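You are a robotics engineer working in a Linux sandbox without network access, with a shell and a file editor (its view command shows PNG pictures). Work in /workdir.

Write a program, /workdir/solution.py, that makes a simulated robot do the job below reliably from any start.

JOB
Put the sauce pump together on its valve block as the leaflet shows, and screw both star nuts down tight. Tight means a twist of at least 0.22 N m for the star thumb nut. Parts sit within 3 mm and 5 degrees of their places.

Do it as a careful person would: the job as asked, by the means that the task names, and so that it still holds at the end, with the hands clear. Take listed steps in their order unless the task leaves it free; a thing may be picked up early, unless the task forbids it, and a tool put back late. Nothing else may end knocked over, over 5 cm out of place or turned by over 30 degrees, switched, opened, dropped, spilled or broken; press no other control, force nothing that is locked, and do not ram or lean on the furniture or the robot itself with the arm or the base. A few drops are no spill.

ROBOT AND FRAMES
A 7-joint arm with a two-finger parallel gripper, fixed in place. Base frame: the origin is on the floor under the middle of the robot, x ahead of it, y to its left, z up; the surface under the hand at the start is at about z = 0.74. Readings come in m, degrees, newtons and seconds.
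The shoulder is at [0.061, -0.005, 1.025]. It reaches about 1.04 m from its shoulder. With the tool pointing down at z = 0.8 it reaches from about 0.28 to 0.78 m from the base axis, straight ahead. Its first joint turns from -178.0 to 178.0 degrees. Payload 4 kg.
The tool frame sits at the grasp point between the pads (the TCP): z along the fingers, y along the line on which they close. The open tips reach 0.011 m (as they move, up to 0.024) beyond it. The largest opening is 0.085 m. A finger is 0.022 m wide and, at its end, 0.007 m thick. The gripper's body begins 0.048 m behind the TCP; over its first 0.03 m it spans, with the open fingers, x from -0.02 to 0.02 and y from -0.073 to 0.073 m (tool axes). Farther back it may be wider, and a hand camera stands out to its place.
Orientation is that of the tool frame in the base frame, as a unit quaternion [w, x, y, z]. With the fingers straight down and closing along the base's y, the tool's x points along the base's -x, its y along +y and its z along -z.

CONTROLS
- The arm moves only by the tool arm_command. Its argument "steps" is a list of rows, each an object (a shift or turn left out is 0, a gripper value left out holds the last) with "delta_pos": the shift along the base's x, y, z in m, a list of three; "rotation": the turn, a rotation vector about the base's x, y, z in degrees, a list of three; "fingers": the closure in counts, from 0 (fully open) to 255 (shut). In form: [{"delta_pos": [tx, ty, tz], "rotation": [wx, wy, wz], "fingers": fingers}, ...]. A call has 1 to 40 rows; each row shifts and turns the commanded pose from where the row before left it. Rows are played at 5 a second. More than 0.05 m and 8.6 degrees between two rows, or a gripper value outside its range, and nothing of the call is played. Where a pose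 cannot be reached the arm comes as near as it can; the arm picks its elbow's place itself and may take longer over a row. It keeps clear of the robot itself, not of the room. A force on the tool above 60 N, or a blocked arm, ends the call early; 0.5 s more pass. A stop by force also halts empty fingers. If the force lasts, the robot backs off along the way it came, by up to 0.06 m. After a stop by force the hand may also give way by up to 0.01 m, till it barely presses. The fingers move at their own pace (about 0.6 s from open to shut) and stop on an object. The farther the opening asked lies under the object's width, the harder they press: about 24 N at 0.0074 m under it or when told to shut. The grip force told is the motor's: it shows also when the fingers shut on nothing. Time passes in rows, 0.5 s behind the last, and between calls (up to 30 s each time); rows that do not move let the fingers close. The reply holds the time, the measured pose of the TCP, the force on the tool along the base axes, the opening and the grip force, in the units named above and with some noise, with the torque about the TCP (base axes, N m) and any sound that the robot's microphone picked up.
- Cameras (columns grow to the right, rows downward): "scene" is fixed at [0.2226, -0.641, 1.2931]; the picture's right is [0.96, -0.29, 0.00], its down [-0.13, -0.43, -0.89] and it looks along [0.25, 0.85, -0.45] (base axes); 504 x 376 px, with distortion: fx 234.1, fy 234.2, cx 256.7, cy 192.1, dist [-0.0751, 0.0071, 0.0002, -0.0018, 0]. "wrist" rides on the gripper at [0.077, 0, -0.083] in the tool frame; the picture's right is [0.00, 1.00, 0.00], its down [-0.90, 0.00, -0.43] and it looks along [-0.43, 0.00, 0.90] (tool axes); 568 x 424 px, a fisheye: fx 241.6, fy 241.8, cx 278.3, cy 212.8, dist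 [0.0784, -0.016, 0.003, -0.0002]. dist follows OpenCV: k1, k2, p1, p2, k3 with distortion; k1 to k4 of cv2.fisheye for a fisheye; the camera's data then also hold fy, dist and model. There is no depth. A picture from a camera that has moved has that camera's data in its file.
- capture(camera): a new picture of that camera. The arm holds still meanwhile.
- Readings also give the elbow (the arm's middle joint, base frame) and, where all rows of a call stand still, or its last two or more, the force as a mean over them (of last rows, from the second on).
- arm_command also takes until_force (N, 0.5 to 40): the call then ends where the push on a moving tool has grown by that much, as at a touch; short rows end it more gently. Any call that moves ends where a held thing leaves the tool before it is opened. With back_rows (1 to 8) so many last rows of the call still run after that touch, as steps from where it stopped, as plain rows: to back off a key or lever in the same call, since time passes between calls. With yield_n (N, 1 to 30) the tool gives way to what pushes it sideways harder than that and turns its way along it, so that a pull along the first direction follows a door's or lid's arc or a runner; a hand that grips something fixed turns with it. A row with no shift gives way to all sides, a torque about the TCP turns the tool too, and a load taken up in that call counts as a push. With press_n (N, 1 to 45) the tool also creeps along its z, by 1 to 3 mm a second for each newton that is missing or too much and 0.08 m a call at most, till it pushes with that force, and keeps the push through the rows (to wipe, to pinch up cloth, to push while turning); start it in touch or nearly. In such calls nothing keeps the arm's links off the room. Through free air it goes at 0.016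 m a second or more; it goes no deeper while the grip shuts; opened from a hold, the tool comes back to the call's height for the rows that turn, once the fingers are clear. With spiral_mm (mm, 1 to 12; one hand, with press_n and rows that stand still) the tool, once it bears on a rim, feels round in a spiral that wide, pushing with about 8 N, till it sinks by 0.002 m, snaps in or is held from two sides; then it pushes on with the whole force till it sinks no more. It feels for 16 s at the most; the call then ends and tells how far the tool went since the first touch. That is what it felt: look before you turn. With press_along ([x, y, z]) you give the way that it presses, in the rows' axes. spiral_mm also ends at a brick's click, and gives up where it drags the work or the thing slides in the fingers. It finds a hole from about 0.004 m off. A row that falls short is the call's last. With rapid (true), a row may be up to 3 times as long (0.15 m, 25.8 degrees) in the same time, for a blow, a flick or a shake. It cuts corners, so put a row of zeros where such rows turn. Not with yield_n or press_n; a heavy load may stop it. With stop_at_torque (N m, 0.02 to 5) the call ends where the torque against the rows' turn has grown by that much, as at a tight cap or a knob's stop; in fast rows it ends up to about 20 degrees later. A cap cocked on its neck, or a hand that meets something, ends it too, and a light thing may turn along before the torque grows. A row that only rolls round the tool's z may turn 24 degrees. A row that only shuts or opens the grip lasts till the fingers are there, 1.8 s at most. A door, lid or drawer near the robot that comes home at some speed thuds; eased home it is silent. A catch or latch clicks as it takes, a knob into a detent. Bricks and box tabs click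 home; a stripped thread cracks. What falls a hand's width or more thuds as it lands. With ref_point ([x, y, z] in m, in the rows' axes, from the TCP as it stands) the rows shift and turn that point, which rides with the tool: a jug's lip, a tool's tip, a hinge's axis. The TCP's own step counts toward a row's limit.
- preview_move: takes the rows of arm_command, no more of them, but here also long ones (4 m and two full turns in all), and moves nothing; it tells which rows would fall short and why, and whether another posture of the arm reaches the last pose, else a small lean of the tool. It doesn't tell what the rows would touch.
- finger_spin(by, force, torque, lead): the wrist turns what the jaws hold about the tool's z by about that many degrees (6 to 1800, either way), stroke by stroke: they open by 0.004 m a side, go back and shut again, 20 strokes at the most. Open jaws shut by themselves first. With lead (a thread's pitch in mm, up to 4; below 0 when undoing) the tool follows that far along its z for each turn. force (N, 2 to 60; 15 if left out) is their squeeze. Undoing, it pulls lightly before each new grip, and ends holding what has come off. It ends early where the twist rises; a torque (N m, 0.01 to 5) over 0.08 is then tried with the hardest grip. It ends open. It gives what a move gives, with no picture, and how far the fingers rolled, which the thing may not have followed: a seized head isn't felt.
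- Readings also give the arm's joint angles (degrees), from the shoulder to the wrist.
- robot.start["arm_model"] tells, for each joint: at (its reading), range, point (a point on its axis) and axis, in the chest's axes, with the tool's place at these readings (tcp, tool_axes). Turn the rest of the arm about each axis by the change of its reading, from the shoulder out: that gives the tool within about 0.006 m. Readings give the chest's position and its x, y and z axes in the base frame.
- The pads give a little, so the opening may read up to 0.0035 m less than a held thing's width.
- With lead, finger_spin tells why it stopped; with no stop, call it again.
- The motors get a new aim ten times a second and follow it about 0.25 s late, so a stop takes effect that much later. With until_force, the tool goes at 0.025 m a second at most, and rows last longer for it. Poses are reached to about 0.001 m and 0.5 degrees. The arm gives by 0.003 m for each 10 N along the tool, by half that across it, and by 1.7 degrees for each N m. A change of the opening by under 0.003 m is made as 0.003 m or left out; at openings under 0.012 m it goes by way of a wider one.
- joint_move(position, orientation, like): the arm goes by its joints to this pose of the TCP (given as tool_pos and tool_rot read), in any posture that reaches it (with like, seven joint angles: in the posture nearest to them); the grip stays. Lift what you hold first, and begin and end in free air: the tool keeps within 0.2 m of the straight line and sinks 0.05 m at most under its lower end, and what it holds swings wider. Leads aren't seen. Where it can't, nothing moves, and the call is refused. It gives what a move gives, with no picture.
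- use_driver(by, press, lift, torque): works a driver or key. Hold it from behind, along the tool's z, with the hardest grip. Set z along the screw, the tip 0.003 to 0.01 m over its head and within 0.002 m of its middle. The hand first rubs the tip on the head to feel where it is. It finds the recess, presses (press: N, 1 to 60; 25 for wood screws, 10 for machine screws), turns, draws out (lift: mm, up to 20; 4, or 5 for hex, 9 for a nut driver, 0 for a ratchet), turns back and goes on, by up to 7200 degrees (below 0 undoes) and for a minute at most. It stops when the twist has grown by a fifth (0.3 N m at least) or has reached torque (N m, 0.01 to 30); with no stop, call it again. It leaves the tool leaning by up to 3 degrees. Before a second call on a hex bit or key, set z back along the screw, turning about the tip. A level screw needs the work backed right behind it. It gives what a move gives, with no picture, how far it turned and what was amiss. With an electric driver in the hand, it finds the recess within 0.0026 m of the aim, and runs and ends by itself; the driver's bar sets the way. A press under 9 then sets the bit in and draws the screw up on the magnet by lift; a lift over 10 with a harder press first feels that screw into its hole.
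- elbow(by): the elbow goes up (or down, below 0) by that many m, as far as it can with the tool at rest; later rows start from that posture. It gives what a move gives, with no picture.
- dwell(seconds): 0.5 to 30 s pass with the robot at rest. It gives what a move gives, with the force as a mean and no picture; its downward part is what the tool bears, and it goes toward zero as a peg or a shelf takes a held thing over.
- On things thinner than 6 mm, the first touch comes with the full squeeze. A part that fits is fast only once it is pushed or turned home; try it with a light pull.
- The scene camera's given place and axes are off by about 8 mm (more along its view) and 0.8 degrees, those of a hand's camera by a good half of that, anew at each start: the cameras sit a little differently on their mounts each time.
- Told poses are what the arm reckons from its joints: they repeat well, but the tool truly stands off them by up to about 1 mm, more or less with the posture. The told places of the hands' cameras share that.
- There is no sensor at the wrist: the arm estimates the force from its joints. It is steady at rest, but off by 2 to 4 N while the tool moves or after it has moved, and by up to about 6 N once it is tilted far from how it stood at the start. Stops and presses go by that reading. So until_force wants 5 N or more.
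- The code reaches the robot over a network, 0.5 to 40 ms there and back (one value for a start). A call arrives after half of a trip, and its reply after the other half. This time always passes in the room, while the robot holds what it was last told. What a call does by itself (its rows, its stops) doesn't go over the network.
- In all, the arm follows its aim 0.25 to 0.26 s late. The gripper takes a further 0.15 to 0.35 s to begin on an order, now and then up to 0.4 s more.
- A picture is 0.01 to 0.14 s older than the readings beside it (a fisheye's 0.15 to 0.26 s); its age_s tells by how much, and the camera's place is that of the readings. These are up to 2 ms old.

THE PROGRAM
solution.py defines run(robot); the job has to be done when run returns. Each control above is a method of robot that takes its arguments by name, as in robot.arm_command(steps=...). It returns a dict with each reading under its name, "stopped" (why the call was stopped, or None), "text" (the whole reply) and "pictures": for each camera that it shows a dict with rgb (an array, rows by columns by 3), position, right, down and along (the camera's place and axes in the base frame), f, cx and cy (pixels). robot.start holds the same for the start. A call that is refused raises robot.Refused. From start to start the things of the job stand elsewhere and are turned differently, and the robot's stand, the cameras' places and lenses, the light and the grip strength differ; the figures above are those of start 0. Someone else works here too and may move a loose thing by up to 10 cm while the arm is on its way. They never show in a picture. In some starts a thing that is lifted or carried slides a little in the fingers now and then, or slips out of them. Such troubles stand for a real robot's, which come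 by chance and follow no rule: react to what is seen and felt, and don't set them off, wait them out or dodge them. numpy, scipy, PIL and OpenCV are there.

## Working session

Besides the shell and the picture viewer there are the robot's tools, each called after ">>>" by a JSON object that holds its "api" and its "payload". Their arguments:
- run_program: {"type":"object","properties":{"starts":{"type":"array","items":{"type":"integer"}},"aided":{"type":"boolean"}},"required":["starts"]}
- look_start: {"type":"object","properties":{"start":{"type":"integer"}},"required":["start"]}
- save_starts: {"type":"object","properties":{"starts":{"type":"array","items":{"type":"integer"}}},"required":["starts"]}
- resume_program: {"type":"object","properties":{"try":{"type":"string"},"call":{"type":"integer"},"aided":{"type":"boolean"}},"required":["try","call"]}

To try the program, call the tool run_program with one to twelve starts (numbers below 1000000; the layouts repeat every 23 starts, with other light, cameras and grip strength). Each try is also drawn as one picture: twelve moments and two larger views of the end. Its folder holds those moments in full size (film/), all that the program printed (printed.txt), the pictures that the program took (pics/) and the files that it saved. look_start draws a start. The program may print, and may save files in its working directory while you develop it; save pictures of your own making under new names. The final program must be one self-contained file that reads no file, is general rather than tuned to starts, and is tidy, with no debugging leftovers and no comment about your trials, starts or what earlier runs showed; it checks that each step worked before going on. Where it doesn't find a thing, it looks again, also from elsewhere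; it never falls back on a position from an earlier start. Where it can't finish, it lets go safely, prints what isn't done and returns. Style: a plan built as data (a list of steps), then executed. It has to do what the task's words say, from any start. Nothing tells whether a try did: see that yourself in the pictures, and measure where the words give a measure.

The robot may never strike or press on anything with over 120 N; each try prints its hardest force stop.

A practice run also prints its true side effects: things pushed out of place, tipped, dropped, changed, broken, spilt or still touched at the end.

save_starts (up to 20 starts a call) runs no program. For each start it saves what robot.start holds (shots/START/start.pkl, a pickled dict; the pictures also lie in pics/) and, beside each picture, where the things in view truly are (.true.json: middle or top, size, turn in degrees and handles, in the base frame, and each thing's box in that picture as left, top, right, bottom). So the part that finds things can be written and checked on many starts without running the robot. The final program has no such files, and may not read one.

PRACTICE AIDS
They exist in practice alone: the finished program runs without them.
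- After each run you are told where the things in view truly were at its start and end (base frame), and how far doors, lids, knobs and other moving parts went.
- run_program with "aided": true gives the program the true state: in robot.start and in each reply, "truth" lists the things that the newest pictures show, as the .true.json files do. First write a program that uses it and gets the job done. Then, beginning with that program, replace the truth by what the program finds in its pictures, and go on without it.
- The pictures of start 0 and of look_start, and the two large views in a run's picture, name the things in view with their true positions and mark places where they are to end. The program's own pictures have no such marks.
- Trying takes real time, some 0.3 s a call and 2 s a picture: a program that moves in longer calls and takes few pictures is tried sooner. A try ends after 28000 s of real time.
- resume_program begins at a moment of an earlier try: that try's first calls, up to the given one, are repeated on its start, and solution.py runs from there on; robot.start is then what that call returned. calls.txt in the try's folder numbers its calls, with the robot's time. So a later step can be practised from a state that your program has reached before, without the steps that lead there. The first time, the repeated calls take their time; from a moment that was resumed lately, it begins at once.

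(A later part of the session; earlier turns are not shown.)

```bash
cd /workdir && cat src/a_head.py src/b_solids.py src/c_shapes.py
```

```text
import itertools
import math
from dataclasses import dataclass
from functools import cached_property, lru_cache

import cv2
import numpy as np
from scipy import fft
from scipy.spatial.transform import Rotation

MM = 0.001
X, Y, Z = np.eye(3)
TABLE = 0.74


class Trouble(Exception):
    """A step did not go as planned."""


# ---------------------------------------------------------------- poses

def unit(v):
    v = np.asarray(v, float)
    return v / np.maximum(np.linalg.norm(v, axis=-1, keepdims=True), 1e-12)


def wrap(degrees):
    return (degrees + 180.0) % 360.0 - 180.0


def turn(axis, degrees):
    return Rotation.from_rotvec(unit(axis) * math.radians(degrees)).as_matrix()


def angle(a, b):
    return math.degrees(math.acos(np.clip(unit(a) @ unit(b), -1, 1)))


def swing(a, b):
    """The smallest rotation that takes direction a to direction b."""
    axis = np.cross(a, b)
    if np.linalg.norm(axis) < 1e-9:
        axis = np.cross(a, X if abs(unit(a)[0]) < 0.9 else Y)
    return turn(axis, angle(a, b))


def heading(v):
    return math.degrees(math.atan2(v[1], v[0]))


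class Pose:
    """A rigid placement: position p and rotation matrix R."""

    def __init__(self, p=(0, 0, 0), R=np.eye(3)):
        self.p, self.R = np.array(p, float), np.array(R, float)

    def __matmul__(self, other):
        return Pose(self.p + self.R @ other.p, self.R @ other.R)

    def inverse(self):
        return Pose(-self.p @ self.R, self.R.T)

    def out(self, points):
        return points @ self.R.T + self.p

    def into(self, points):
        return (points - self.p) @ self.R

    def shifted(self, by):
        return Pose(self.p + by, self.R)

    def nudged(self, twist):
        return Pose(self.p + twist[:3], Rotation.from_rotvec(twist[3:]).as_matrix() @ self.R)

    def twist_from(self, other):
        return np.r_[self.p - other.p, Rotation.from_matrix(self.R @ other.R.T).as_rotvec()]

    @property
    def axis(self):
        return self.R[:, 2]


# ---------------------------------------------------------------- solids

def spread(a, b, step):
    n = max(2, round(abs(b - a) / step + 0.01))
    return a + (b - a) * (np.arange(n) + 0.5) / n


def circle(x, y, z, radius, step):
    a = spread(0, 2 * math.pi, min(step / radius, 0.6))
    ring = np.stack([np.cos(a), np.sin(a), 0 * a], 1)
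    return ring * radius + [x, y, z], np.cross(Z, ring)


def segment(a, b, step):
    a, b = np.asarray(a, float), np.asarray(b, float)
    along = spread(0, 1, step / np.linalg.norm(b - a))[:, None]
    return a + along * (b - a), np.tile(unit(b - a), (len(along), 1))


def slab(origin, ray, low, high):
    ray = np.where(np.abs(ray) < 1e-9, 1e-9, ray)
    a, b = (low - origin) / ray, (high - origin) / ray
    return np.minimum(a, b), np.maximum(a, b)


def chord(offset, ray, radius):
    a = np.maximum((ray * ray).sum(-1), 1e-12)
    middle = -(offset * ray).sum(-1) / a
    half = np.sqrt(np.maximum(middle**2 - ((offset * offset).sum(-1) - radius**2) / a, 0))
    return middle - half, middle + half


class Rod:
    """An upright cylinder, given in mm. `shows` names its visible edges: top, bottom, sides."""

    def __init__(self, diameter, bottom, top, x=0.0, y=0.0, shows='tbs'):
        self.radius, self.bottom, self.top = diameter * MM / 2, bottom * MM, top * MM
        self.centre, self.shows = np.array([x, y]) * MM, shows

    def edges(self, step):
        return [circle(*self.centre, z, self.radius, step)
                for z, letter in ((self.top, 't'), (self.bottom, 'b')) if letter in self.shows]

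    def flanks(self, eye, step):
        if 's' not in self.shows:
            return []
        to_eye = eye[:2] - self.centre
        facing = math.atan2(to_eye[1], to_eye[0])
        half = math.acos(min(self.radius / max(np.hypot(*to_eye), 1e-6), 1))
        feet = [self.centre + self.radius * np.array([math.cos(a), math.sin(a)])
                for a in (facing - half, facing + half)]
        return [segment([*foot, self.bottom], [*foot, self.top], step) for foot in feet]

    def crossing(self, origin, ray, grow):
        a, b = chord(origin[:, :2] - self.centre, ray[:, :2], self.radius + grow)
        c, d = slab(origin[:, 2], ray[:, 2], self.bottom - grow, self.top + grow)
        return np.maximum(a, c), np.minimum(b, d)

    def skin(self, step):
        wall = [(self.radius, z) for z in np.linspace(self.bottom, self.top, 2 + int((self.top - self.bottom) / step))]
        caps = [(r, z) for r in spread(0, self.radius, step) for z in (self.bottom, self.top)]
        return np.vstack([circle(*self.centre, z, r, step)[0] for r, z in wall + caps])


class Box:
    """A cuboid given by its x, y and z ranges in mm; `shows` may name its top, bottom and side edges."""

    def __init__(self, x, y, z, shows='tbs', pose=Pose()):
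        self.low, self.high = np.sort(np.array([x, y, z], float) * MM).T
        self.shows, self.pose = shows, pose

    def edges(self, step):
        (x0, y0, z0), (x1, y1, z1) = self.low, self.high
        corners = [(x0, y0), (x1, y0), (x1, y1), (x0, y1)]
        ends = [((*a, z), (*b, z)) for z, letter in ((z1, 't'), (z0, 'b')) if letter in self.shows
                for a, b in zip(corners, corners[1:] + corners[:1])]
        ends += [((*a, z0), (*a, z1)) for a in corners if 's' in self.shows]
        return [segment(*self.pose.out(np.array(pair)), step) for pair in ends]

    def flanks(self, eye, step):
        return []

    def crossing(self, origin, ray, grow):
        a, b = slab(self.pose.into(origin), ray @ self.pose.R, self.low - grow, self.high + grow)
        return a.max(1), b.min(1)

    def skin(self, step):
        ticks = [np.linspace(a, b, 2 + int((b - a) / step)) for a, b in zip(self.low, self.high)]
        faces = [np.stack(np.meshgrid(*[t[[0, -1]] if i == k else t for i, t in enumerate(ticks)]), -1)
                 for k in range(3)]
        return self.pose.out(np.vstack([face.reshape(-1, 3) for face in faces]))


class Sphere:
    def __init__(self, diameter):
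        self.radius = diameter * MM / 2

    def edges(self, step):
        return []

    def flanks(self, eye, step):
        sine = self.radius / np.linalg.norm(eye)
        points, tangents = circle(0, 0, self.radius * sine, self.radius, step)
        R = swing(Z, eye)
        return [((points * [math.sqrt(1 - sine**2), math.sqrt(1 - sine**2), 1]) @ R.T, tangents @ R.T)]

    def crossing(self, origin, ray, grow):
        return chord(origin, ray, self.radius + grow)

    def skin(self, step):
        return self.radius * unit(Box((-9, 9), (-9, 9), (-9, 9)).skin(step))


class Star(Rod):
    """A six-lobed knob with a lobe along y and a bevelled top."""

    BEVEL = 0.92

    def __init__(self, diameter, waist, bottom, top):
        super().__init__(diameter, bottom, top)
        self.depth = (diameter - waist) * MM / 2
        a = spread(0, 2 * math.pi, math.pi / 24)
        self.rim = (self.radius - self.depth * (1 + np.cos(6 * a)) / 2)[:, None] * np.c_[np.cos(a), np.sin(a), 0 * a]

    def edges(self, step):
        tangents = unit(np.roll(self.rim, -1, 0) - np.roll(self.rim, 1, 0))
        return [(self.rim * share + z * Z, tangents) for z, share in ((self.top, self.BEVEL), (self.bottom, 0.98))]

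    def flanks(self, eye, step):
        aside = unit(self.rim - eye) @ np.cross(Z, eye)
        return [segment(foot + self.bottom * Z, foot + self.top * Z, step)
                for foot in self.rim[[aside.argmin(), aside.argmax()]]]

    def skin(self, step):
        heights = np.linspace(self.bottom, self.top, 2 + int((self.top - self.bottom) / step))
        return np.vstack([self.rim + z * Z for z in heights]
                         + [self.rim * share + z * Z for share in np.arange(0.1, 1, 0.12) for z in heights[[0, -1]]])

    def crossing(self, origin, ray, grow):
        a, b = chord(origin[:, :2], ray[:, :2], (self.radius - self.depth) * self.BEVEL + grow)
        c, d = slab(origin[:, 2], ray[:, 2], self.bottom - grow, self.top + grow)
        return np.maximum(a, c), np.minimum(b, d)


class Shape:
    """A union of solids with holes bored into them."""

    def __init__(self, solids, holes=(), step=2 * MM):
        self.solids, self.holes, self.step = solids, holes, step
        self.edges = [edge for piece in (*solids, *holes) for edge in piece.edges(step)]
        self.skin = np.vstack([solid.skin(max(2 * MM, step / 2)) for solid in solids])
        self.reach = np.linalg.norm(self.skin, axis=1).max()

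    @cached_property
    def specks(self):
        """A few hundred points of the skin."""
        return self.skin[::len(self.skin) // 400 + 1]

    @cached_property
    def core(self):
        """A few dozen points just under the skin of the first solid."""
        points = self.solids[0].skin(2 * MM)
        for hole in self.holes:
            points = points[np.linalg.norm(points[:, :2] - hole.centre, axis=1) > hole.radius + MM]
        points = points[np.linspace(0, len(points) - 1, 41).astype(int)]
        return 0.9 * points + 0.1 * points.mean(0)

    def outline(self, eye):
        """Points and tangents of all edges as seen from eye, hidden ones included."""
        lines = self.edges + [line for solid in self.solids for line in solid.flanks(eye, self.step)]
        return np.vstack([line[0] for line in lines]), np.vstack([line[1] for line in lines])

    def hides(self, points, eye, grow=-0.1 * MM):
        """Which of the points cannot be seen from eye for this shape."""
        ray, far = unit(eye - points), np.linalg.norm(eye - points, axis=1)
        gaps = [hole.crossing(points, ray, -grow) for hole in self.holes]
        hidden = np.zeros(len(points), bool)
        for solid in self.solids:
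            near, end = solid.crossing(points, ray, grow)
            near, end = np.maximum(near, 0), np.minimum(end, far)
            inside = end - near
            for a, b in gaps:
                inside -= np.maximum(np.minimum(b, end) - np.maximum(a, near), 0)
            hidden |= inside > 0.1 * MM
        return hidden


class Squashed:
    """A shape that is pressed together along its y to a share of its width."""

    def __init__(self, shape, share):
        self.whole, self.scale = shape, np.array([1, share, 1])
        self.step, self.reach, self.core = shape.step, shape.reach, shape.core * self.scale

    def outline(self, eye):
        points, tangents = self.whole.outline(eye / self.scale)
        return points * self.scale, unit(tangents * self.scale)

    def hides(self, points, eye):
        return self.whole.hides(points / self.scale, eye / self.scale)


# ---------------------------------------------------------------- the hand and the parts (mm)

def tip_depth(opening):
    """How far the fingertips reach beyond the TCP; they swing outward on parallel links."""
    return math.sqrt(0.0575**2 - (opening / 2 - 0.0057)**2) - 0.033


def link(a, b, width, thickness):
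    a, b = np.array([0, *a]), np.array([0, *b])
    return Box((-width / 2, width / 2), (-thickness / 2, thickness / 2), (0, np.linalg.norm(b - a)), '',
               Pose(a * MM, swing(Z, b - a)))


def finger_solids(opening):
    half, tip = opening / 2 / MM, tip_depth(opening) / MM
    knuckle = (62 - 7 * (1 - half / 42.5)**2, tip - 100 + 7 * (1 - half / 42.5))
    solids = [Box((-x, x), (s * (half + inner), s * (half + outer)), (tip - back, tip - front), '')
              for s in (1, -1) for x, inner, outer, back, front in ((11, 0, 7, 37.5, 0), (8, 7, 13, 42, 6))]
    for s in (1, -1):
        solids += [Box((-14, 14), (s * (half + 1), s * (half + 18)), (tip - 52, tip - 39), ''),
                   Box((-14, 14), (s * (half + 18), s * (half + 31)), (tip - 57, tip - 44), ''),
                   link((s * (half + 25), tip - 51), (s * knuckle[0], knuckle[1]), 28, 13),
                   link((s * 13, -78), (s * (half + 7.5), tip - 45), 39, 12),
                   link((s * 31, -84), (s * (knuckle[0] + 5), knuckle[1]), 28, 14)]
    return solids


PALM = [Box((-15, 15), (-21, 21), (-70, -49), ''), Box((-17, 17), (-36, 36), (-80, -62), ''),
        Box((-17, 17), (-43, 43), (-104, -72), '')]
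WRIST = [Rod(78, -180, -102, shows=''), Rod(84, -350, -180, shows=''),
         Box((-57, -28), (-18, 18), (-121, -81), ''),
         Box((62, 100), (-15, 15), (-118, -78), ''), Box((35, 65), (-8, 8), (-130, -102), ''),
         Box((30, 84), (-47, 47), (-172, -138), '')]
WRIST_SKIN = np.vstack([solid.skin(16 * MM) for solid in WRIST])


@lru_cache(64)
def gripper(opening):
    return Shape(finger_solids(opening) + PALM, step=40 * MM)


@lru_cache(64)
def hand_points(opening):
    """Points on the fingertips, and points on the rest of the hand."""
    solids = finger_solids(opening)
    tips = np.vstack([solid.skin(6 * MM) for solid in solids[:4]])
    return tips, np.vstack([solid.skin(14 * MM) for solid in solids[4:] + PALM] + [WRIST_SKIN])


@dataclass
class Cue:
    """Tints that give a part away (with their heights), the tilts it may then have, and where on its axis."""
    tints: dict
    tilts: tuple
    along: float = 0
    tries: int = 8


@dataclass
class Grip:
    """A way to take a part, in mm and in the part's axes."""
    width: float
    point: tuple             # where the pads meet it
    depth: float             # how far the fingertips pass that point
    cost: float = 0
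    aside: float = 0         # how far the point lies off the middle of the pads, either way
    spins: range = range(0, 360, 15)
    rolls: tuple = (0,)
    sink: float = 0          # how much lower the hand is sent, so that the fingertips slide on the table


@dataclass(eq=False)
class Kind:
    """A sort of thing. Parts have their origin in the middle, and z up as they are built in."""
    name: str
    shape: Shape
    repeat: float = 0        # degrees about z after which it looks the same; 0 for round things
    count: int = 1
    tint: str = None
    cues: tuple = ()
    grips: tuple = ()
    seat: float = 0          # mm over the table of its middle, when it is in place
    drop: float = 0          # mm above its place from which it may be let go
    lead_in: float = 0       # mm above that at which it first meets its mates
    press: float = 2.5       # mm past that height to which the hand is sent
    lean: float = 0          # degrees by which the tool may lean while it is put in
    squeeze: float = 8       # mm under its width to which the fingers are sent; 0 for a soft part
    roll: float = 0.3        # degrees by which it may stay askew between the pads
    reversible: bool = False


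CENTRES, STUDS, ROW = (-58, 0, 58), (-108, 108), (-75, 0, 75)
BLOCK = Kind('valve block', Shape(
    [Box((-124, 124), (-31, 31), (25, 64), 't')]
    + [Box((s * 93, s * 123), (-31, 31), (0, 25), '') for s in (1, -1)]
    + [Box((s * 93, s * 123), (-51.5, 51.5), (0, 4), 't') for s in (1, -1)]
    + [Rod(8, 64, 153, x, shows='s') for x in STUDS],
    [Rod(43.4, 53, 64, x, shows='t') for x in CENTRES] + [Rod(25, 30, 53, x, shows='t') for x in CENTRES],
    step=3 * MM), 180)
SEAL_BOARD = Kind('seal drain board', Shape(
    [Box((-119.7, 119.7), (-129.7, 129.7), (0, 8), 'tb')]
    + [Rod(25, 8, 12, x, -90, '') for x in ROW] + [Rod(25, 8, 18, x, 80, 't') for x in ROW]
    + [Box((x - 5, x + 5), (-38, 14), (8, 18), 't') for x in ROW],
    [Rod(21, 8, 12, x, -90, 't') for x in ROW], step=4 * MM), 360)
PISTON_BOARD = Kind('piston drain board', Shape(
    [Box((-129.7, 129.7), (-129.7, 129.7), (0, 8), 'tb')]
    + [Rod(5, 8, 12, x, -90, 't') for x in (-45, 45)] + [Rod(40, 8, 19, x, 80, '') for x in ROW]
    + [Box((x - 5, x + 5), (-45, 15), (8, 18), 't') for x in (-83, 83)],
    [Rod(34.5, 8, 19, x, 80, 't') for x in ROW], step=4 * MM), 360)
LEAFLET = Kind('leaflet', Shape(
    [Box((-210, 210), (0, 301), (-3, 0), 't', Pose([0, -0.097, 0.005], turn(X, 60)))], step=5 * MM), 360)

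ORIGIN = (0, 0, 0)
BALL = Kind(
    'valve ball', Shape([Sphere(22)]), count=3, tint='red', cues=[Cue({'red': (15,)}, (0,))],
    grips=[Grip(22, ORIGIN, 8), Grip(22, ORIGIN, 5.5, 1.5), Grip(22, ORIGIN, 7, 1, 5), Grip(22, ORIGIN, 4.5, 3, 6)],
    seat=41, drop=36, press=-1.5, lean=5)
RING = Kind(
    'seal ring', Shape([Rod(39, -2.5, 2.5, shows='tb')], [Rod(25, -2.5, 2.5, shows='tb')]),
    count=3, tint='blue', cues=[Cue({'blue': (4, 20)}, (0,))],
    grips=[Grip(28, ORIGIN, 5), Grip(28, ORIGIN, 4, 2, 4), Grip(28, ORIGIN, 1.5, 6, sink=2.2),
           Grip(28, ORIGIN, 0.5, 10, 7, sink=2.2)],
    seat=55.5, drop=18, lean=10, squeeze=0, reversible=True)
CYLINDER = Kind(
    'pump cylinder', Shape([Rod(40, -35, 35)], [Rod(31, -35, 35, shows='t')], step=3 * MM),
    count=3, tint='amber', cues=[Cue({'amber': (25,)}, (0, 13, 90))],
    grips=[Grip(40, (0, 0, 18), 12), Grip(40, ORIGIN, 12, 1), Grip(40, (0, 0, 26), 8, 1.5),
           Grip(40, (0, 0, -18), 12, 2)],
    seat=93, lead_in=6, lean=33, reversible=True)
PISTON = Kind(
    'piston', Shape([Rod(30.5, -44.5, -24.5), Rod(30.6, -35.5, -33, shows='tb'),
                     Rod(10, -24.5, 42.5, shows='s'), Rod(8, 42.5, 44.5, shows='t')]),
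    count=3, tint='pale', cues=[Cue({'upright': (45, 60, 75), 'pale': (18,)}, (0,), tries=40),
                                Cue({'bluish': (25,), 'pale': (18,)}, (99, 92, 85), -34)],
    grips=[Grip(10, (0, 0, 36), 8), Grip(10, (0, 0, 39), 8, 0.5), Grip(10, (0, 0, 41), 8, 1),
           Grip(30.5, (0, 0, -28), 7, 1), Grip(30.5, (0, 0, -35), 8, 1), Grip(30.5, (0, 0, -40), 6, 3),
           Grip(10, (0, 0, -5), 6, 1.5, 4), Grip(10, (0, 0, 10), 4, 4, 5)],
    seat=102.5, lead_in=70, lean=26)
YOKE = Kind(
    'yoke bar', Shape([Box((-124, 124), (-23, 23), (-7, 7))], [Rod(12, -7, 7, x, shows='t') for x in CENTRES]
                      + [Rod(9, -7, 7, x, shows='t') for x in STUDS], step=3 * MM),
    repeat=180, tint='blue', cues=[Cue({'blue': (20,)}, (0, 5, 11))],
    grips=[Grip(46, (x, 0, 0), depth, abs(x) / 8 + (9 - depth) / 3, 0, range(0, 360, 180), (0, -4, 4, -8, 8))
           for x in (0, -15, 15, -30, 30) for depth in (9, 5.5, 2.5)],
    seat=135, lead_in=25, lean=18, roll=3, reversible=True)
NUT = Kind(
    'star thumb nut', Shape([Star(34, 27.7, -1.5, 10), Rod(19, -10, -1.5, shows='bs')]),
    repeat=60, count=2, tint='dark', cues=[Cue({'dark': (14,)}, (0, 90, 180))],
    grips=[Grip(33.5, (0, 0, 4), 8), Grip(33.5, (0, 0, 4), 5, 1.5)],
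    seat=159, lead_in=4, lean=4)
PARTS = (YOKE, BALL, RING, CYLINDER, NUT, PISTON)

PITCH = 1.25         # mm, of the studs' thread
NUT_DOWN = 152       # mm over the table of the middle of a nut that bears on the yoke
TIGHT = 0.33         # N m, with a margin over the 0.22 that the job asks for
```

```bash
cd /workdir && cat src/d_view.py src/e_fit.py
```

```text
# ---------------------------------------------------------------- pictures

def ramp(x, zero, one):
    return np.clip((x - zero) / (one - zero), 0, 1)


def blur(image, sigma):
    return cv2.GaussianBlur(image, (0, 0), sigma)


def edge_field(image, faint):
    """Per pixel, the edge's doubled direction as a vector that saturates to length 1 above a faint slope."""
    gx, gy = (cv2.Scharr(image, -1, *order) / 32 for order in ((1, 0), (0, 1)))
    xx, yy, xy = ((a * b).mean(2) for a, b in ((gx, gx), (gy, gy), (gx, gy)))
    return np.dstack([xx - yy, 2 * xy]) / (xx + yy + faint**2)[..., None]


def doubled(normals):
    return np.stack([normals[..., 0]**2 - normals[..., 1]**2, 2 * normals[..., 0] * normals[..., 1]], -1)


def told_pose(picture):
    axes = np.stack([picture['right'], picture['down'], picture['along']], 1)
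    return Pose(picture['position'], Rotation.from_matrix(axes).as_matrix())


class Mount:
    """Where the hand camera is told to sit on the tool, how far it is off that, and how it renders colours."""

    def __init__(self, told):
        self.told, self.error, self.gains = told, Pose(), np.ones(3, np.float32)

    def balance(self, image):
        r, g, b = image.transpose(2, 0, 1)
        table = (g > 1.15 * r) & (g > 1.05 * b) & (b > 0.6 * g) & (g > 80)
        if table.mean() > 0.05:
            self.gains = np.float32([115, 175, 142]) / np.median(image[table], 0)
        return image * self.gains


class View:
    """One picture of the hand camera."""

    def __init__(self, picture, mount, tool, opening):
        self.rgb = np.ascontiguousarray(picture['rgb'][:, :, :3])
        self.smooth = mount.balance(blur(self.rgb.astype(np.float32), 0.6))
        self.mount, self.hand = mount, gripper(round(opening, 3))
        self.tool = Pose(tool.p, told_pose(picture).R @ mount.told.R.T)
        self.told = self.tool @ mount.told
        self.focal = np.array([picture['f'], picture.get('fy', picture['f'])])
        self.centre = np.array([picture['cx'], picture['cy']])
        self.size = np.array(self.rgb.shape[1::-1])
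        self.lens = np.array(picture.get('dist', np.zeros(4)), float)[:4]
        self.fields = {}

    @property
    def pose(self):
        return self.told @ self.mount.error

    def bend(self, theta):
        t = theta * theta
        return theta * (1 + t * (self.lens[0] + t * (self.lens[1] + t * (self.lens[2] + t * self.lens[3]))))

    def project(self, points):
        c = self.pose.into(points)
        off = np.maximum(np.hypot(c[..., 0], c[..., 1]), 1e-9)
        theta = np.minimum(np.arctan2(off, c[..., 2]), 1.6)
        return c[..., :2] * (self.bend(theta) / off)[..., None] * self.focal + self.centre

    def slopes(self, points):
        """Pixels per metre for shifts of the points along x, y and z."""
        pixels = self.project(points + 1e-5 * np.eye(4, 3)[:, None])
        return (pixels[:3] - pixels[3]) / 1e-5

    def rays(self, pixels):
        flat = (np.asarray(pixels, float) - self.centre) / self.focal
        table = np.linspace(0, 1.6, 400)
        theta = np.interp(np.linalg.norm(flat, axis=-1), self.bend(table), table)[..., None]
        return np.concatenate([unit(flat) * np.sin(theta), np.cos(theta)], -1) @ self.pose.R.T

    def onto(self, pixels, z):
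        rays, eye = self.rays(pixels), self.pose.p
        return eye + rays * ((z - eye[2]) / np.minimum(rays[..., 2], -1e-3))[..., None]

    def scale(self, points):
        """Pixels per mm at the points."""
        return self.focal[0] * MM / np.linalg.norm(points - self.pose.p, axis=-1)

    def frames(self, pixels, border=4):
        """Whether pixels lie inside the picture and inside the lens's circle."""
        inside = np.all((pixels >= border) & (pixels <= self.size - 1 - border), -1)
        return inside & (np.linalg.norm(pixels - self.centre, axis=-1) < self.size[0] / 2 - 8 - border)

    def behind_hand(self, points, grow=2 * MM):
        return self.hand.hides(self.tool.into(points), self.tool.into(self.pose.p), grow)

    def sample(self, image, pixels):
        flat = pixels.reshape(-1, 2).astype(np.float32)
        count = len(flat)
        flat = np.vstack([flat, np.zeros((1024 - count % 1024, 2), np.float32)]).reshape(-1, 1024, 2)
        values = cv2.remap(image, flat, None, cv2.INTER_LINEAR)
        return values.reshape(-1, *image.shape[2:])[:count].reshape(pixels.shape[:-1] + image.shape[2:])

    def per_pixel(self, function):
        """An image of a smooth function of the pixel, worked out on every fourth one."""
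        pixels = np.dstack(np.meshgrid(*(np.arange(1.5, n, 4) for n in self.size)))
        values = function(pixels.reshape(-1, 2)).astype(np.float32)
        return cv2.resize(values.reshape(*pixels.shape[:2], -1), tuple(self.size.tolist()))

    @cached_property
    def clear(self):
        """1 where the picture shows the room, 0 on the hand and outside the lens's circle."""
        return self.per_pixel(lambda p: self.frames(p) & ~self.behind_hand(self.pose.p + self.rays(p), 3 * MM))

    def field(self, scale):
        """The edge field, as coarse as suits things seen at that many pixels per mm."""
        level = 1 if scale < 1.0 else 2 if scale < 2.2 else 3
        if level not in self.fields:
            self.fields[level] = edge_field(blur(self.smooth, 0.7 * level - 0.6), 3.0 / level)
        return self.fields[level]

    @cached_property
    def tints(self):
        """How much each pixel looks like each sort of surface, from 0 to 1."""
        image = self.smooth + 1
        r, g, b = image.transpose(2, 0, 1)
        across = self.per_pixel(lambda p: doubled(unit(self.project(self.pose.p + self.rays(p) + MM * Z) - p)))
        blueness = b - np.maximum(r, g)
        return {'green': ramp(r / g, 0.85, 0.75) * ramp(b / g, 0.97, 0.9) * ramp(b / g, 0.6, 0.68) * ramp(g, 60, 90),
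                'red': ramp(g / r, 0.7, 0.55) * ramp((g - b) / r, 0.2, 0.1) * ramp(r, 50, 80),
                'blue': ramp(r / b, 0.75, 0.6) * ramp(g / b, 0.92, 0.8) * ramp(b, 45, 70),
                'amber': ramp(b / g, 0.85, 0.65) * ramp(r / g, 1.75, 1.55) * ramp(r / g, 0.75, 0.85) * ramp(g, 40, 60),
                'dark': ramp(image.max(2), 150, 115) * ramp(np.ptp(image, axis=2), 32, 20),
                'pale': ramp(image.min(2), 125, 165) * ramp(np.ptp(image, axis=2), 60, 40),
                'bluish': ramp(blur(np.maximum(blueness - blur(np.maximum(blueness, 0), 3), 0), 1.5), 0, 6) * (r > 90),
                'upright': -blur((self.field(0) * across).sum(2), 2)}


def average(views, images, points):
    """The mean of the views' images at the points, nearer views counting more; 0 where none sees them."""
    total, weight = 0, 1e-3
    for view, image in zip(views, images):
        pixels = view.project(points)
        share = view.sample(view.clear, pixels) * view.scale(points)**2
        total, weight = total + share * view.sample(image, pixels), weight + share
    return total / weight


def tinted(views, tint, points):
    return average(views, [view.tints[tint] for view in views], points)


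# ---------------------------------------------------------------- fitting shapes to pictures

@dataclass(eq=False)
class Thing:
    kind: Kind
    pose: Pose
    score: float = 0.0
    views: tuple = ()
    seated: bool = False
    form: Squashed = None

    @property
    def shape(self):
        return self.form or self.kind.shape

    @property
    def skin(self):
        return self.pose.out(self.shape.skin)

    def hides(self, point, eye):
        return self.shape.hides(self.pose.into(point[None]), self.pose.into(eye))[0]


def visible_edges(thing, view, others=()):
    """The thing's edge points that this view shows: places, pixels, image normals and lengths in pixels."""
    eye = view.pose.p
    own, tangents = thing.shape.outline(thing.pose.into(eye))
    points = thing.pose.out(own)
    pixels = view.project(points)
    keep = np.flatnonzero(view.frames(pixels))
    keep = keep[~thing.shape.hides(own[keep], thing.pose.into(eye))]
    doubtful = view.sample(view.clear, pixels[keep]) < 0.99
    if doubtful.any():
        keep = np.delete(keep, np.flatnonzero(doubtful)[view.behind_hand(points[keep[doubtful]])])
    sight = unit(thing.pose.p - eye)
    for other in others:
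        aside = np.linalg.norm(np.cross(other.pose.p - eye, sight))
        if other is not thing and len(keep) and aside < other.shape.reach + thing.shape.reach:
            keep = keep[~other.shape.hides(other.pose.into(points[keep]), other.pose.into(eye))]
    along = view.project(points[keep] + 1e-4 * tangents[keep] @ thing.pose.R.T) - pixels[keep]
    lengths = np.linalg.norm(along, axis=1) * 1e4 * thing.shape.step
    return points[keep], pixels[keep], unit(along)[:, ::-1] * [1, -1], lengths


def find_edges(view, pixels, normals, reach):
    """For each edge point, the offset along its normal to the best step in the picture, and that step's size."""
    offsets = np.arange(-round(2 * reach) - 2, round(2 * reach) + 3) / 2
    line = pixels[:, None] + offsets[:, None] * normals[:, None]
    side = (normals[:, ::-1] * [1, -1])[:, None]
    profile = sum(view.sample(view.smooth, line + k * side) for k in (-1, 0, 1)) / 3
    step = np.sqrt(((profile[:, 2:] - profile[:, :-2])**2).mean(2))
    left, middle, right = step[:, :-2], step[:, 1:-1], step[:, 2:]
    offsets = offsets[2:-2]
    merit = np.where((middle >= left) & (middle > right), middle, 0) * np.exp(-0.7 * (offsets / reach)**2)
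    rows, best = np.arange(len(pixels)), merit.argmax(1)
    left, middle, right = left[rows, best], middle[rows, best], right[rows, best]
    fraction = np.clip((left - right) / np.minimum(left - 2 * middle + right, -1e-6) / 2, -0.5, 0.5)
    return offsets[best] + fraction / 2, np.where(merit[rows, best] > 0, middle, 0)


def nearest_views(views, point, count, others=()):
    """The views that show the point largest, hidden neither by the hand nor by the other things."""
    showing = [view for view in views if view.sample(view.clear, view.project(point[None]))[0] > 0.5
               and not any(other.hides(point, view.pose.p) for other in others)]
    return sorted(showing, key=lambda view: -view.scale(point))[:count]


def agreement(thing, views, others=(), shifts=np.zeros((1, 3))):
    """How well the pictures' edges follow the thing's outline (-1 to 1) for each shift, and how much was seen."""
    total, weight = np.zeros(len(shifts)), 10.0
    for view in views:
        points, pixels, normals, lengths = visible_edges(thing, view, others)
        if len(points):
            moved = pixels + np.tensordot(shifts, view.slopes(points), 1)
            field = view.sample(view.field(view.scale(thing.pose.p)), moved)
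            total += (field * doubled(normals)).sum(2) @ lengths
            weight += lengths.sum()
    return total / weight, weight


def latitude(shift, degrees, frame=np.eye(3)):
    """The information matrix of a pose known to so many mm and degrees along the frame's axes."""
    axes = np.kron(np.eye(2), frame)
    return axes @ np.diag(np.r_[np.multiply(shift, MM), np.radians(degrees)]**-2.0) @ axes.T


FLAT = latitude((30, 30, 0.05), (0.02, 0.02, 20))
LOOSE = latitude((15, 15, 3), (6, 6, 20))


def fit(things, priors, views, reaches, others=(), mount=None):
    """Moves the things (and the camera's mount, if given) until their outlines lie on the pictures' edges."""
    starts = [thing.pose for thing in things]
    size = 6 + 6 * len(things)
    for reach in reaches:
        matrix, vector = np.zeros((size, size)), np.zeros(size)
        known = [(latitude((4, 4, 8), (0.5, 0.5, 0.5)), mount.error.twist_from(Pose())) if mount
                 else (1e14 * np.eye(6), np.zeros(6))]
        known += [(prior, thing.pose.twist_from(start)) for prior, thing, start in zip(priors, things, starts)]
        for k, (prior, away) in enumerate(known):
            matrix[6 * k:6 * k + 6, 6 * k:6 * k + 6] += prior
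            vector[6 * k:6 * k + 6] -= prior @ away
        for (k, thing), view in itertools.product(enumerate(things, 1), views):
            points, pixels, normals, lengths = visible_edges(thing, view, others)
            if len(points) < 6:
                continue
            span = np.clip(reach * np.median(view.scale(points)), 1.5, 12)
            offsets, steps = find_edges(view, pixels, normals, span)
            weights = 4 * ramp(steps, 0, 10)**2 * ramp(lengths, 0, 3) / (1 + (offsets / (0.3 * span))**2)
            slope = (view.slopes(points) * normals).sum(2).T
            rows = np.hstack([-slope @ view.told.R, -np.cross(points - view.pose.p, slope) @ view.told.R,
                              slope, np.cross(points - thing.pose.p, slope)])
            where = np.r_[0:6, 6 * k:6 * k + 6]
            matrix[np.ix_(where, where)] += rows.T @ (rows * weights[:, None])
            vector[where] += rows.T @ (weights * offsets)
        change = np.linalg.solve(matrix, vector).reshape(-1, 6)
        if mount:
            mount.error = mount.error.nudged(change[0])
        for thing, twist in zip(things, change[1:]):
            thing.pose = thing.pose.nudged(twist)


class Grid:
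    """Square cells over a stretch of the table's plane."""

    def __init__(self, low, high, cell):
        self.low, self.cell = np.array(low[:2]), cell
        self.shape = tuple(np.ceil((np.array(high[:2]) - self.low) / cell).astype(int)[::-1] + 1)

    def points(self, height):
        rows, columns = np.indices(self.shape)
        return np.dstack([self.low[0] + columns * self.cell, self.low[1] + rows * self.cell,
                          np.full(self.shape, TABLE + height)])

    def cells(self, points):
        index = np.rint((points[..., :2] - self.low) / self.cell).astype(int)
        return np.clip(index[..., 1], 0, self.shape[0] - 1), np.clip(index[..., 0], 0, self.shape[1] - 1)

    def peaks(self, values, apart, least):
        """Places of the local maxima, highest first."""
        size = 2 * round(apart / self.cell) + 1
        tops = (values >= cv2.dilate(values, np.ones((size, size)))) & (values > least)
        return self.points(0)[tops][np.argsort(-values[tops])]


def match_from_above(kind, views, grid, allowed):
    """The likeliest place of a big upright thing, from its level edges laid over top views of the table."""
    points, tangents = kind.shape.outline(9 * Z)
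    keep = (np.abs(tangents[:, 2]) < 0.01) & ~kind.shape.hides(points, 9 * Z)
    points, tangents = points[keep], tangents[keep]
    levels = np.round(points[:, 2] / 0.012).astype(int)
    padded = Grid(grid.low, grid.low + grid.cell * (np.array(grid.shape[::-1]) + 40), grid.cell)
    size = [fft.next_fast_len(n) for n in padded.shape]
    spectra = {}
    for level in set(levels):
        plane = grid.points(points[levels == level, 2].mean())
        total, weight = 0, 0.03
        for view in views:
            pixels = view.project(plane)
            share = cv2.erode(view.sample(view.clear, pixels), None) * view.scale(plane)**3
            total = total + share[..., None] * edge_field(view.sample(blur(view.smooth, 0.8), pixels), 6.0)
            weight = weight + share
        field = blur((total / weight[..., None]).astype(np.float32), 0.7)
        spectra[level] = fft.fft2(field[..., 0] + 1j * field[..., 1], size)
    found = []
    for yaw in np.arange(0, kind.repeat, 3):
        cells = np.rint(points @ turn(Z, yaw).T / grid.cell).astype(int)
        turned = -doubled(tangents @ turn(Z, yaw).T) @ [1, 1j]
        product = 0
        for level, spectrum in spectra.items():
            stamp = np.zeros(size, np.complex64)
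            np.add.at(stamp, (cells[levels == level, 1], cells[levels == level, 0]), turned[levels == level])
            product = product + spectrum * fft.fft2(stamp).conj()
        score = fft.ifft2(product).real[:grid.shape[0], :grid.shape[1]] * allowed / len(points)
        best = np.unravel_index(score.argmax(), score.shape)
        found.append(Thing(kind, Pose([*(grid.low + grid.cell * np.array(best[::-1])), TABLE], turn(Z, yaw)), score[best]))
    return max(found, key=lambda thing: thing.score)
```

```bash
cd /workdir && cat src/f_scene.py src/g_arm.py
```

```text
# ---------------------------------------------------------------- what stands on the table

class Relief:
    """A map of how high the given things reach over the table."""

    def __init__(self, grid, things, base=None):
        self.grid, self.wide = grid, {}
        heights = np.full(grid.shape, TABLE, np.float32) if base is None else base.heights.copy()
        for skin in (thing.skin for thing in things):
            np.maximum.at(heights, grid.cells(skin), skin[:, 2])
        self.heights = cv2.morphologyEx(heights, cv2.MORPH_CLOSE, np.ones((3, 3)))

    def gap(self, points, margin=0.0):
        """How far the points are above everything within the margin round them."""
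        if margin not in self.wide:
            size = 2 * round(abs(margin) / self.grid.cell) + 1
            spread_by = cv2.dilate if margin > 0 else cv2.erode
            form = cv2.MORPH_ELLIPSE if size < 20 else cv2.MORPH_RECT
            self.wide[margin] = spread_by(self.heights, cv2.getStructuringElement(form, (size, size)))
        return points[..., 2] - self.wide[margin][self.grid.cells(points)]

    def lowered(self, places, points):
        """The places, at the heights where points that ride with them come to rest."""
        return places - Z * self.gap(places[:, None] + points, -2 * MM).min(1)[:, None]


class Scene:
    """The table, its fixtures and the parts, as last seen."""

    def __init__(self, views, mount):
        self.mount, self.block, self.parts = mount, None, []
        coarse = Grid((-1.2, -1.2), (1.3, 1.3), 0.01)
        green = cv2.morphologyEx(np.uint8(tinted(views, 'green', coarse.points(0)) > 0.5), cv2.MORPH_OPEN, None)
        if green.sum() < 1500:
            raise Trouble('the table was not found')
        self.outline = cv2.boxPoints(cv2.minAreaRect(np.float32(coarse.points(0)[green > 0, :2])))
        low, high = self.outline.min(0), self.outline.max(0)
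        self.plan, self.fine = Grid(low - 0.03, high + 0.03, 4 * MM), Grid(low - 0.3, high + 0.3, 2 * MM)
        self.find_fixtures(views)

    def on_table(self, points, margin=0.0):
        corners = self.outline - self.outline.mean(0)
        sides = (corners + np.roll(corners, 1, 0)) / 2
        beyond = (points[..., :2] - self.outline.mean(0)) @ unit(sides).T - np.linalg.norm(sides, axis=1)
        return beyond.max(-1) < -margin

    def find_fixtures(self, views):
        """Finds the boards, the block and the leaflet, and from them how the camera sits."""
        places, mount = self.plan.points(0), None if self.block else self.mount
        inner = self.on_table(places, 0.06)
        boards = [match_from_above(kind, views, self.plan, inner) for kind in (SEAL_BOARD, PISTON_BOARD)]
        fit(boards, [FLAT] * 2, views, (16, 16, 12, 9, 6, 4), mount=mount)
        found = [match_from_above(kind, views, self.plan, inner) for kind in (BLOCK, SEAL_BOARD, PISTON_BOARD)]
        fit(found, [FLAT] * 3, views, (6, 4, 3, 2, 2), found, mount)
        covered = cv2.erode(np.uint8(tinted(views, 'green', places) < 0.3), np.ones((19, 19))) > 0
        unexplained = covered & (Relief(self.fine, found).gap(places + MM * Z, 0.02) > 0)
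        leaflet = match_from_above(LEAFLET, views, self.plan, unexplained & self.on_table(places, 0.03))
        fit([leaflet], [FLAT], views, (8, 5, 3), found)
        if agreement(found[0], views, self.parts)[0][0] < 0.5 and not self.block:
            raise Trouble('the valve block was not found')
        self.block = self.block or found[0]
        self.fixtures = [self.block, *found[1:], leaflet]
        self.ground = Relief(self.fine, self.fixtures)

    def calibrate(self, views):
        """Settles the camera's mount and the block's place, given close views of the block as well."""
        fit(self.fixtures[:3], [FLAT] * 3, views, (2, 1.5, 1, 1), self.things, self.mount)
        self.ground = Relief(self.fine, self.fixtures)

    @property
    def things(self):
        return self.fixtures + self.parts

    def loose(self, kinds=PARTS, near=None, within=0.16):
        return [part for part in self.parts if part.kind in kinds and not part.seated
                and (near is None or np.linalg.norm((part.pose.p - near)[:2]) < within + part.shape.reach)]

    def relief(self, without=None):
        return Relief(self.fine, [part for part in self.parts if part is not without], self.ground)

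    def judge(self, part, views, others):
        """Scores the part by its outline and its colour."""
        edges = agreement(part, views, others)[0]
        body = part.pose.out(part.shape.core)
        views = nearest_views(views, body.mean(0), 9, self.fixtures) or views
        in_sight = average(views, [view.clear for view in views], body).sum()
        part.score = edges[0] * ramp(tinted(views, part.kind.tint, body).sum() / (in_sight + 0.1), 0.1, 0.5)

    def refine(self, part, views, others, reaches=(4, 3, 2, 1.5)):
        """Fits the part's pose, and lays it flat on what is under it if the pictures allow that."""
        fit([part], [LOOSE], views, reaches, others)
        self.judge(part, views, others)
        upright = Z * np.sign(part.pose.axis[2] + 0.1) if part.kind is not BALL else part.pose.axis
        level = swing(part.pose.axis, upright) @ part.pose.R
        sink = self.ground.lowered(part.pose.p[None], part.shape.skin @ level.T)[0, 2] - part.pose.p[2]
        if part.shape.reach * np.linalg.norm(part.pose.axis - upright) < 4.5 * MM and abs(sink) < 7 * MM:
            sight = unit(sum(unit(part.pose.p - view.pose.p) * view.scale(part.pose.p)**2 for view in views))
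            flat = Thing(part.kind, Pose(part.pose.p + sight * sink / sight[2], level))
            fit([flat], [FLAT], views, (2.5, 2, 1.5), others)
            self.judge(flat, views, others)
            if flat.score > part.score - (0.15 if abs(sink) < 3 * MM else 0.04):
                part.pose, part.score = flat.pose, flat.score

    def shows(self, part, views):
        """The part where the views show it within a few mm of its last place, or None if they show too little."""
        shifts = Grid((-5 * MM, -5 * MM), (5 * MM, 5 * MM), MM).points(-TABLE).reshape(-1, 3)
        others = [thing for thing in self.things if thing is not part]
        scores, seen = agreement(part, views, others, shifts)
        if seen < 40 or not nearest_views(views, part.pose.p, 1):
            return None
        found = Thing(part.kind, part.pose.shifted(shifts[scores.argmax()]))
        found.views = nearest_views([*part.views, *views], found.pose.p + 5 * MM * Z, 4, [self.block]) or views
        self.refine(found, found.views, others, (3, 2, 1.5))
        self.judge(found, views, others)
        return found

    def search(self, kind, cue, seed, views):
        """The part of this kind that best explains the pictures round the seed."""
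        shape = kind.shape
        shifts = Grid((-1, -1), (1, 1), 0.25).points(-TABLE).reshape(-1, 3) * (0.008 + shape.reach / 10)
        nearby = [thing for thing in self.things
                  if np.linalg.norm(thing.pose.p - seed) < 0.1 + shape.reach + thing.shape.reach]
        found = []
        for tilt in cue.tilts:
            tries = []
            for yaw in np.arange(0, 360 if tilt % 180 else kind.repeat or 1, math.degrees(6 * MM / shape.reach)):
                R = turn(Z, yaw) @ turn(Y, tilt)
                places = self.ground.lowered(seed + shifts - R[:, 2] * cue.along * MM, shape.specks @ R.T)
                tries.append((R, places, tinted(views, kind.tint, places[:, None] + shape.core @ R.T).mean(1)))
            least = max(colour.max() for _, _, colour in tries) - 0.12
            best = []
            for R, places, colour in tries:
                if colour.max() >= least:
                    middle = np.median(places, 0)
                    score = colour + agreement(Thing(kind, Pose(middle, R)), views, (), places - middle)[0]
                    best.append(Thing(kind, Pose(places[score.argmax()], R), score.max()))
            found.append(max(best, key=lambda part: part.score))
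            found[-1].views = views
            self.refine(found[-1], views, nearby)
        return max(found, key=lambda part: part.score)

    def find(self, kind, views, count, near=None):
        """Up to count parts of the kind that aren't on the list yet, anywhere or near a place."""
        places, relief = self.plan.points(0), self.relief()
        allowed = self.on_table(places) & (self.ground.gap(places + 0.07 * Z) > 0)
        allowed &= np.linalg.norm(places[..., :2], axis=2) < 1.05
        if near is not None:
            allowed &= np.linalg.norm((places - near)[..., :2], axis=2) < 0.16
        seeds = []
        for cue in kind.cues:
            shown = np.float32(allowed & (relief.gap(places + 0.022 * Z, 4 * MM) > 0))
            for tint, heights in cue.tints.items():
                shown[allowed] *= np.mean([tinted(views, tint, places[allowed] + h * MM * Z) for h in heights], 0)
            shown = blur(shown, (3 * MM if kind is PISTON else 0.6 * kind.shape.reach) / self.plan.cell)
            seeds += [(rank, cue, seed) for rank, seed in enumerate(self.plan.peaks(shown, 0.015, 0.05)[:cue.tries])]
        found = []
        for _, cue, seed in sorted(seeds, key=lambda entry: entry[0] / entry[1].tries):
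            if sum(part.score > 0.6 for part in found) >= count:
                break
            showing = nearest_views(views, seed + 0.025 * Z, 5, self.fixtures)
            if len(showing) < min(2, len(views)):
                continue
            part = self.search(kind, cue, seed, showing)
            if part.score > 0.3 and (relief.gap(part.pose.out(part.shape.core)) < -MM).mean() < 0.4:
                twins = [other for other in found if np.linalg.norm(other.pose.p - part.pose.p) < 0.02]
                found = [other for other in found if other not in twins]
                found.append(max(twins + [part], key=lambda part: part.score))
        return sorted(found, key=lambda part: -part.score)[:count]

    def complete(self, views, near=None):
        """Adds to the list what the views show of the parts that it lacks."""
        for kind in PARTS:
            lacking = kind.count - sum(part.kind is kind for part in self.parts)
            if lacking:
                self.parts += self.find(kind, views, lacking, near)


# ---------------------------------------------------------------- the arm

class Chain:
    """Forward and inverse kinematics from the robot's own arm model."""

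    def __init__(self, start):
        model = start['arm_model']
        chest, frame = np.array(start['chest position']), np.array(start['chest axes'])
        self.at, self.limits = np.array(model['at']), np.array(model['range'])
        self.points = chest + np.array(model['point']) @ frame
        self.axes = unit(np.array(model['axis']) @ frame)
        self.tool = Pose(chest + np.array(model['tcp']) @ frame,
                         Rotation.from_matrix((np.array(model['tool_axes']) @ frame).T).as_matrix())
        self.shoulder = np.array([*self.points[0, :2], self.points[1, 2]])
        self.upper = np.linalg.norm(self.points[3] - self.points[1])
        self.fore = np.linalg.norm(self.points[5] - self.points[3])
        self.hand = np.linalg.norm(self.tool.p - self.points[5])

    def forward(self, q):
        """Tool positions and rotations, joint points and joint axes for rows of joint angles."""
        R, t = np.tile(np.eye(3), (len(q), 1, 1)), np.zeros((len(q), 3))
        points, axes = [], []
        for j in range(7):
            points.append(R @ self.points[j] + t)
            axes.append(R @ self.axes[j])
            K = np.cross(np.eye(3), self.axes[j])
            a = np.radians(q[:, j] - self.at[j])[:, None, None]
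            R = R @ (np.eye(3) + np.sin(a) * K + (1 - np.cos(a)) * (K @ K))
            t = points[-1] - R @ self.points[j]
        return R @ self.tool.p + t, R @ self.tool.R, np.stack(points, 1), np.stack(axes, 1)

    def span(self, bend):
        return math.sqrt(self.upper**2 + self.fore**2 + 2 * self.upper * self.fore * math.cos(math.radians(bend)))

    def inverse(self, poses):
        """Elbow-up joint angles for the poses, and how many degrees each stays off the joint limits."""
        p, R = np.array([pose.p for pose in poses]), np.array([pose.R for pose in poses])
        wrist = p - self.hand * R[:, :, 2] - self.shoulder
        cosine = ((wrist * wrist).sum(1) - self.upper**2 - self.fore**2) / (2 * self.upper * self.fore)
        bend = np.arccos(np.clip(cosine, -1, 1))
        q = np.zeros((len(p), 7))
        q[:, 0] = np.arctan2(wrist[:, 1], wrist[:, 0])
        q[:, 1] = (np.arctan2(np.hypot(wrist[:, 0], wrist[:, 1]), wrist[:, 2])
                   - np.arctan2(self.fore * np.sin(bend), self.upper + self.fore * np.cos(bend)))
        q[:, 3] = bend
        _, straight, _, axes = self.forward(np.degrees(q))
        frame = np.stack([np.cross(axes[:, 4], axes[:, 5]), axes[:, 5], -axes[:, 4]], 2)
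        rest = frame.transpose(0, 2, 1) @ R @ straight.transpose(0, 2, 1) @ frame
        q[:, 4] = -np.arctan2(rest[:, 1, 2], rest[:, 0, 2])
        q[:, 5] = np.arccos(np.clip(rest[:, 2, 2], -1, 1))
        q[:, 6] = -np.arctan2(rest[:, 2, 1], -rest[:, 2, 0])
        q = np.degrees(q)
        room = np.minimum(q - self.limits[:, 0], self.limits[:, 1] - q)
        room[:, 3] = np.minimum(room[:, 3] + 4, q[:, 3] - 10)
        room[:, 5] = np.minimum(room[:, 5], q[:, 5] - 8)
        return q, room.min(1)

    def within_reach(self, pose):
        """The pose, leaning towards the shoulder as far as the arm needs to take it."""
        for _ in range(70):
            if np.linalg.norm(pose.p - self.hand * pose.axis - self.shoulder) < self.span(22):
                break
            pose = Pose(pose.p, turn(np.cross(pose.axis, pose.p - self.shoulder), 1) @ pose.R)
        return pose

    def outward(self, point):
        return unit((point - self.shoulder) * [1, 1, 0])


def between(a, b, shift=0.045, degrees=8.0):
    """Poses from a (left out) to b, in steps no longer than given."""
    twist = b.twist_from(a)
    n = max(1, math.ceil(np.linalg.norm(twist[:3]) / shift),
            math.ceil(math.degrees(np.linalg.norm(twist[3:])) / degrees))
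    return [a.nudged(twist * k / n) for k in range(1, n + 1)]


def pointing_down(side):
    """The tool's rotation with the fingers down and the camera towards `side` (a heading in degrees)."""
    return turn(Z, side) @ np.diag([1.0, -1.0, -1.0])


class Arm:
    """Sends moves and keeps the commanded pose (`aim`) and the newest readings."""

    WIDEST = 0.0853

    def __init__(self, robot):
        self.robot, self.chain = robot, Chain(robot.start)
        self.read(robot.start)
        self.aim = self.pose
        self.mount = Mount(self.pose.inverse() @ told_pose(robot.start['pictures']['wrist']))

    def read(self, reply):
        w, x, y, z = reply['tool_rot']
        self.pose = Pose(reply['tool_pos'], Rotation.from_quat([x, y, z, w]).as_matrix())
        self.joints = np.array(reply['joint angles'], float)
        self.opening, self.squeeze = reply['opening'], reply['grip_force']
        self.stopped, self.reply = reply['stopped'], reply

    def call(self, control, **arguments):
        try:
            self.read(getattr(self.robot, control)(**arguments))
        except self.robot.Refused as refusal:
            raise Trouble(f'{control} was refused: {refusal}')

    def counts(self, opening):
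        return int(np.clip(round(255 * (1 - opening / self.WIDEST)), 0, 255))

    def play(self, poses, opening=None, **options):
        """Runs through the poses, one row each; tells whether it got to the last."""
        for first in range(0, len(poses), 40):
            path = [self.aim] + poses[first:first + 40]
            twists = [b.twist_from(a) for a, b in zip(path, path[1:])]
            rows = [{'delta_pos': t[:3].round(6).tolist(), 'rotation': np.degrees(t[3:]).round(4).tolist()}
                    for t in twists]
            if opening is not None and first == 0:
                rows[0]['fingers'] = self.counts(opening)
            self.call('arm_command', steps=rows, **options)
            self.aim = path[-1]
            if self.stopped or self.lag() > 8 * MM:
                way = unit(path[-1].p - path[0].p)
                straight = self.stopped and "on the row's line" in self.stopped and 'until_force' in options
                self.aim = self.aim.shifted(way * (way @ (self.pose.p - self.aim.p))) if straight else self.pose
                return False
        return True

    def lag(self):
        twist = self.pose.twist_from(self.aim)
        return np.linalg.norm(twist[:3]) + 0.1 * np.linalg.norm(twist[3:])

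    def grip(self, opening):
        self.play([self.aim], opening)

    def trim(self):
        """What has to be added to a commanded pose for the tool to stand there."""
        twist = self.aim.twist_from(self.pose)
        return np.r_[np.clip(twist[:3], -4 * MM, 4 * MM), np.clip(twist[3:], -0.015, 0.015)]

    def repose(self, goal):
        """Goes to the goal by the joints, into the elbow-up posture."""
        x, y, z, w = Rotation.from_matrix(goal.R).as_quat().tolist()
        self.call('joint_move', position=goal.p.tolist(), orientation=[w, x, y, z],
                  like=np.clip(self.chain.inverse([goal])[0][0], *self.chain.limits.T).tolist())
        self.aim = self.pose if self.stopped else goal
        return not self.stopped

    def route(self, goal, headroom):
        """Rows up, across as the joints would go, and down to the goal; headroom tells how far a pose could sink."""
        ends = np.array([self.joints, self.chain.inverse([goal])[0][0]])
        share = np.linspace(0, 1, 61)[:, None]
        p, R, _, _ = self.chain.forward(ends[0] + share * (ends[1] - ends[0]))
        first, last = self.aim.twist_from(Pose(p[0], R[0])), goal.twist_from(Pose(p[-1], R[-1]))
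        across = [Pose(*pair).nudged((1 - s) * first + s * last) for *pair, s in zip(p, R, share[:, 0])]
        level = max(pose.p[2] - headroom(pose) for pose in across[::2])
        heights = np.linspace(max(level, self.aim.p[2]), max(level, goal.p[2]), len(across))
        across = [Pose([*pose.p[:2], z], pose.R) for pose, z in zip(across, heights)]
        fine = between(self.aim, across[0], 0.01) + across + between(across[-1], goal, 0.01)
        fine = [self.aim] + [self.chain.within_reach(pose) for pose in fine[:-1]] + [goal]
        rows = [self.aim]
        for corner, beyond in zip(fine[1:], fine[2:] + [None]):
            bends = beyond is None or len(between(rows[-1], beyond)) > 1
            if bends or np.linalg.norm(np.cross(corner.p - rows[-1].p, unit(beyond.p - rows[-1].p))) > 3 * MM:
                rows += between(rows[-1], corner)
        return rows[1:]

    def picture(self):
        reply = self.robot.capture(camera='wrist')
        self.truth = reply.get('truth')  # DEV
        return View(reply['pictures']['wrist'], self.mount, self.pose, self.opening)
```

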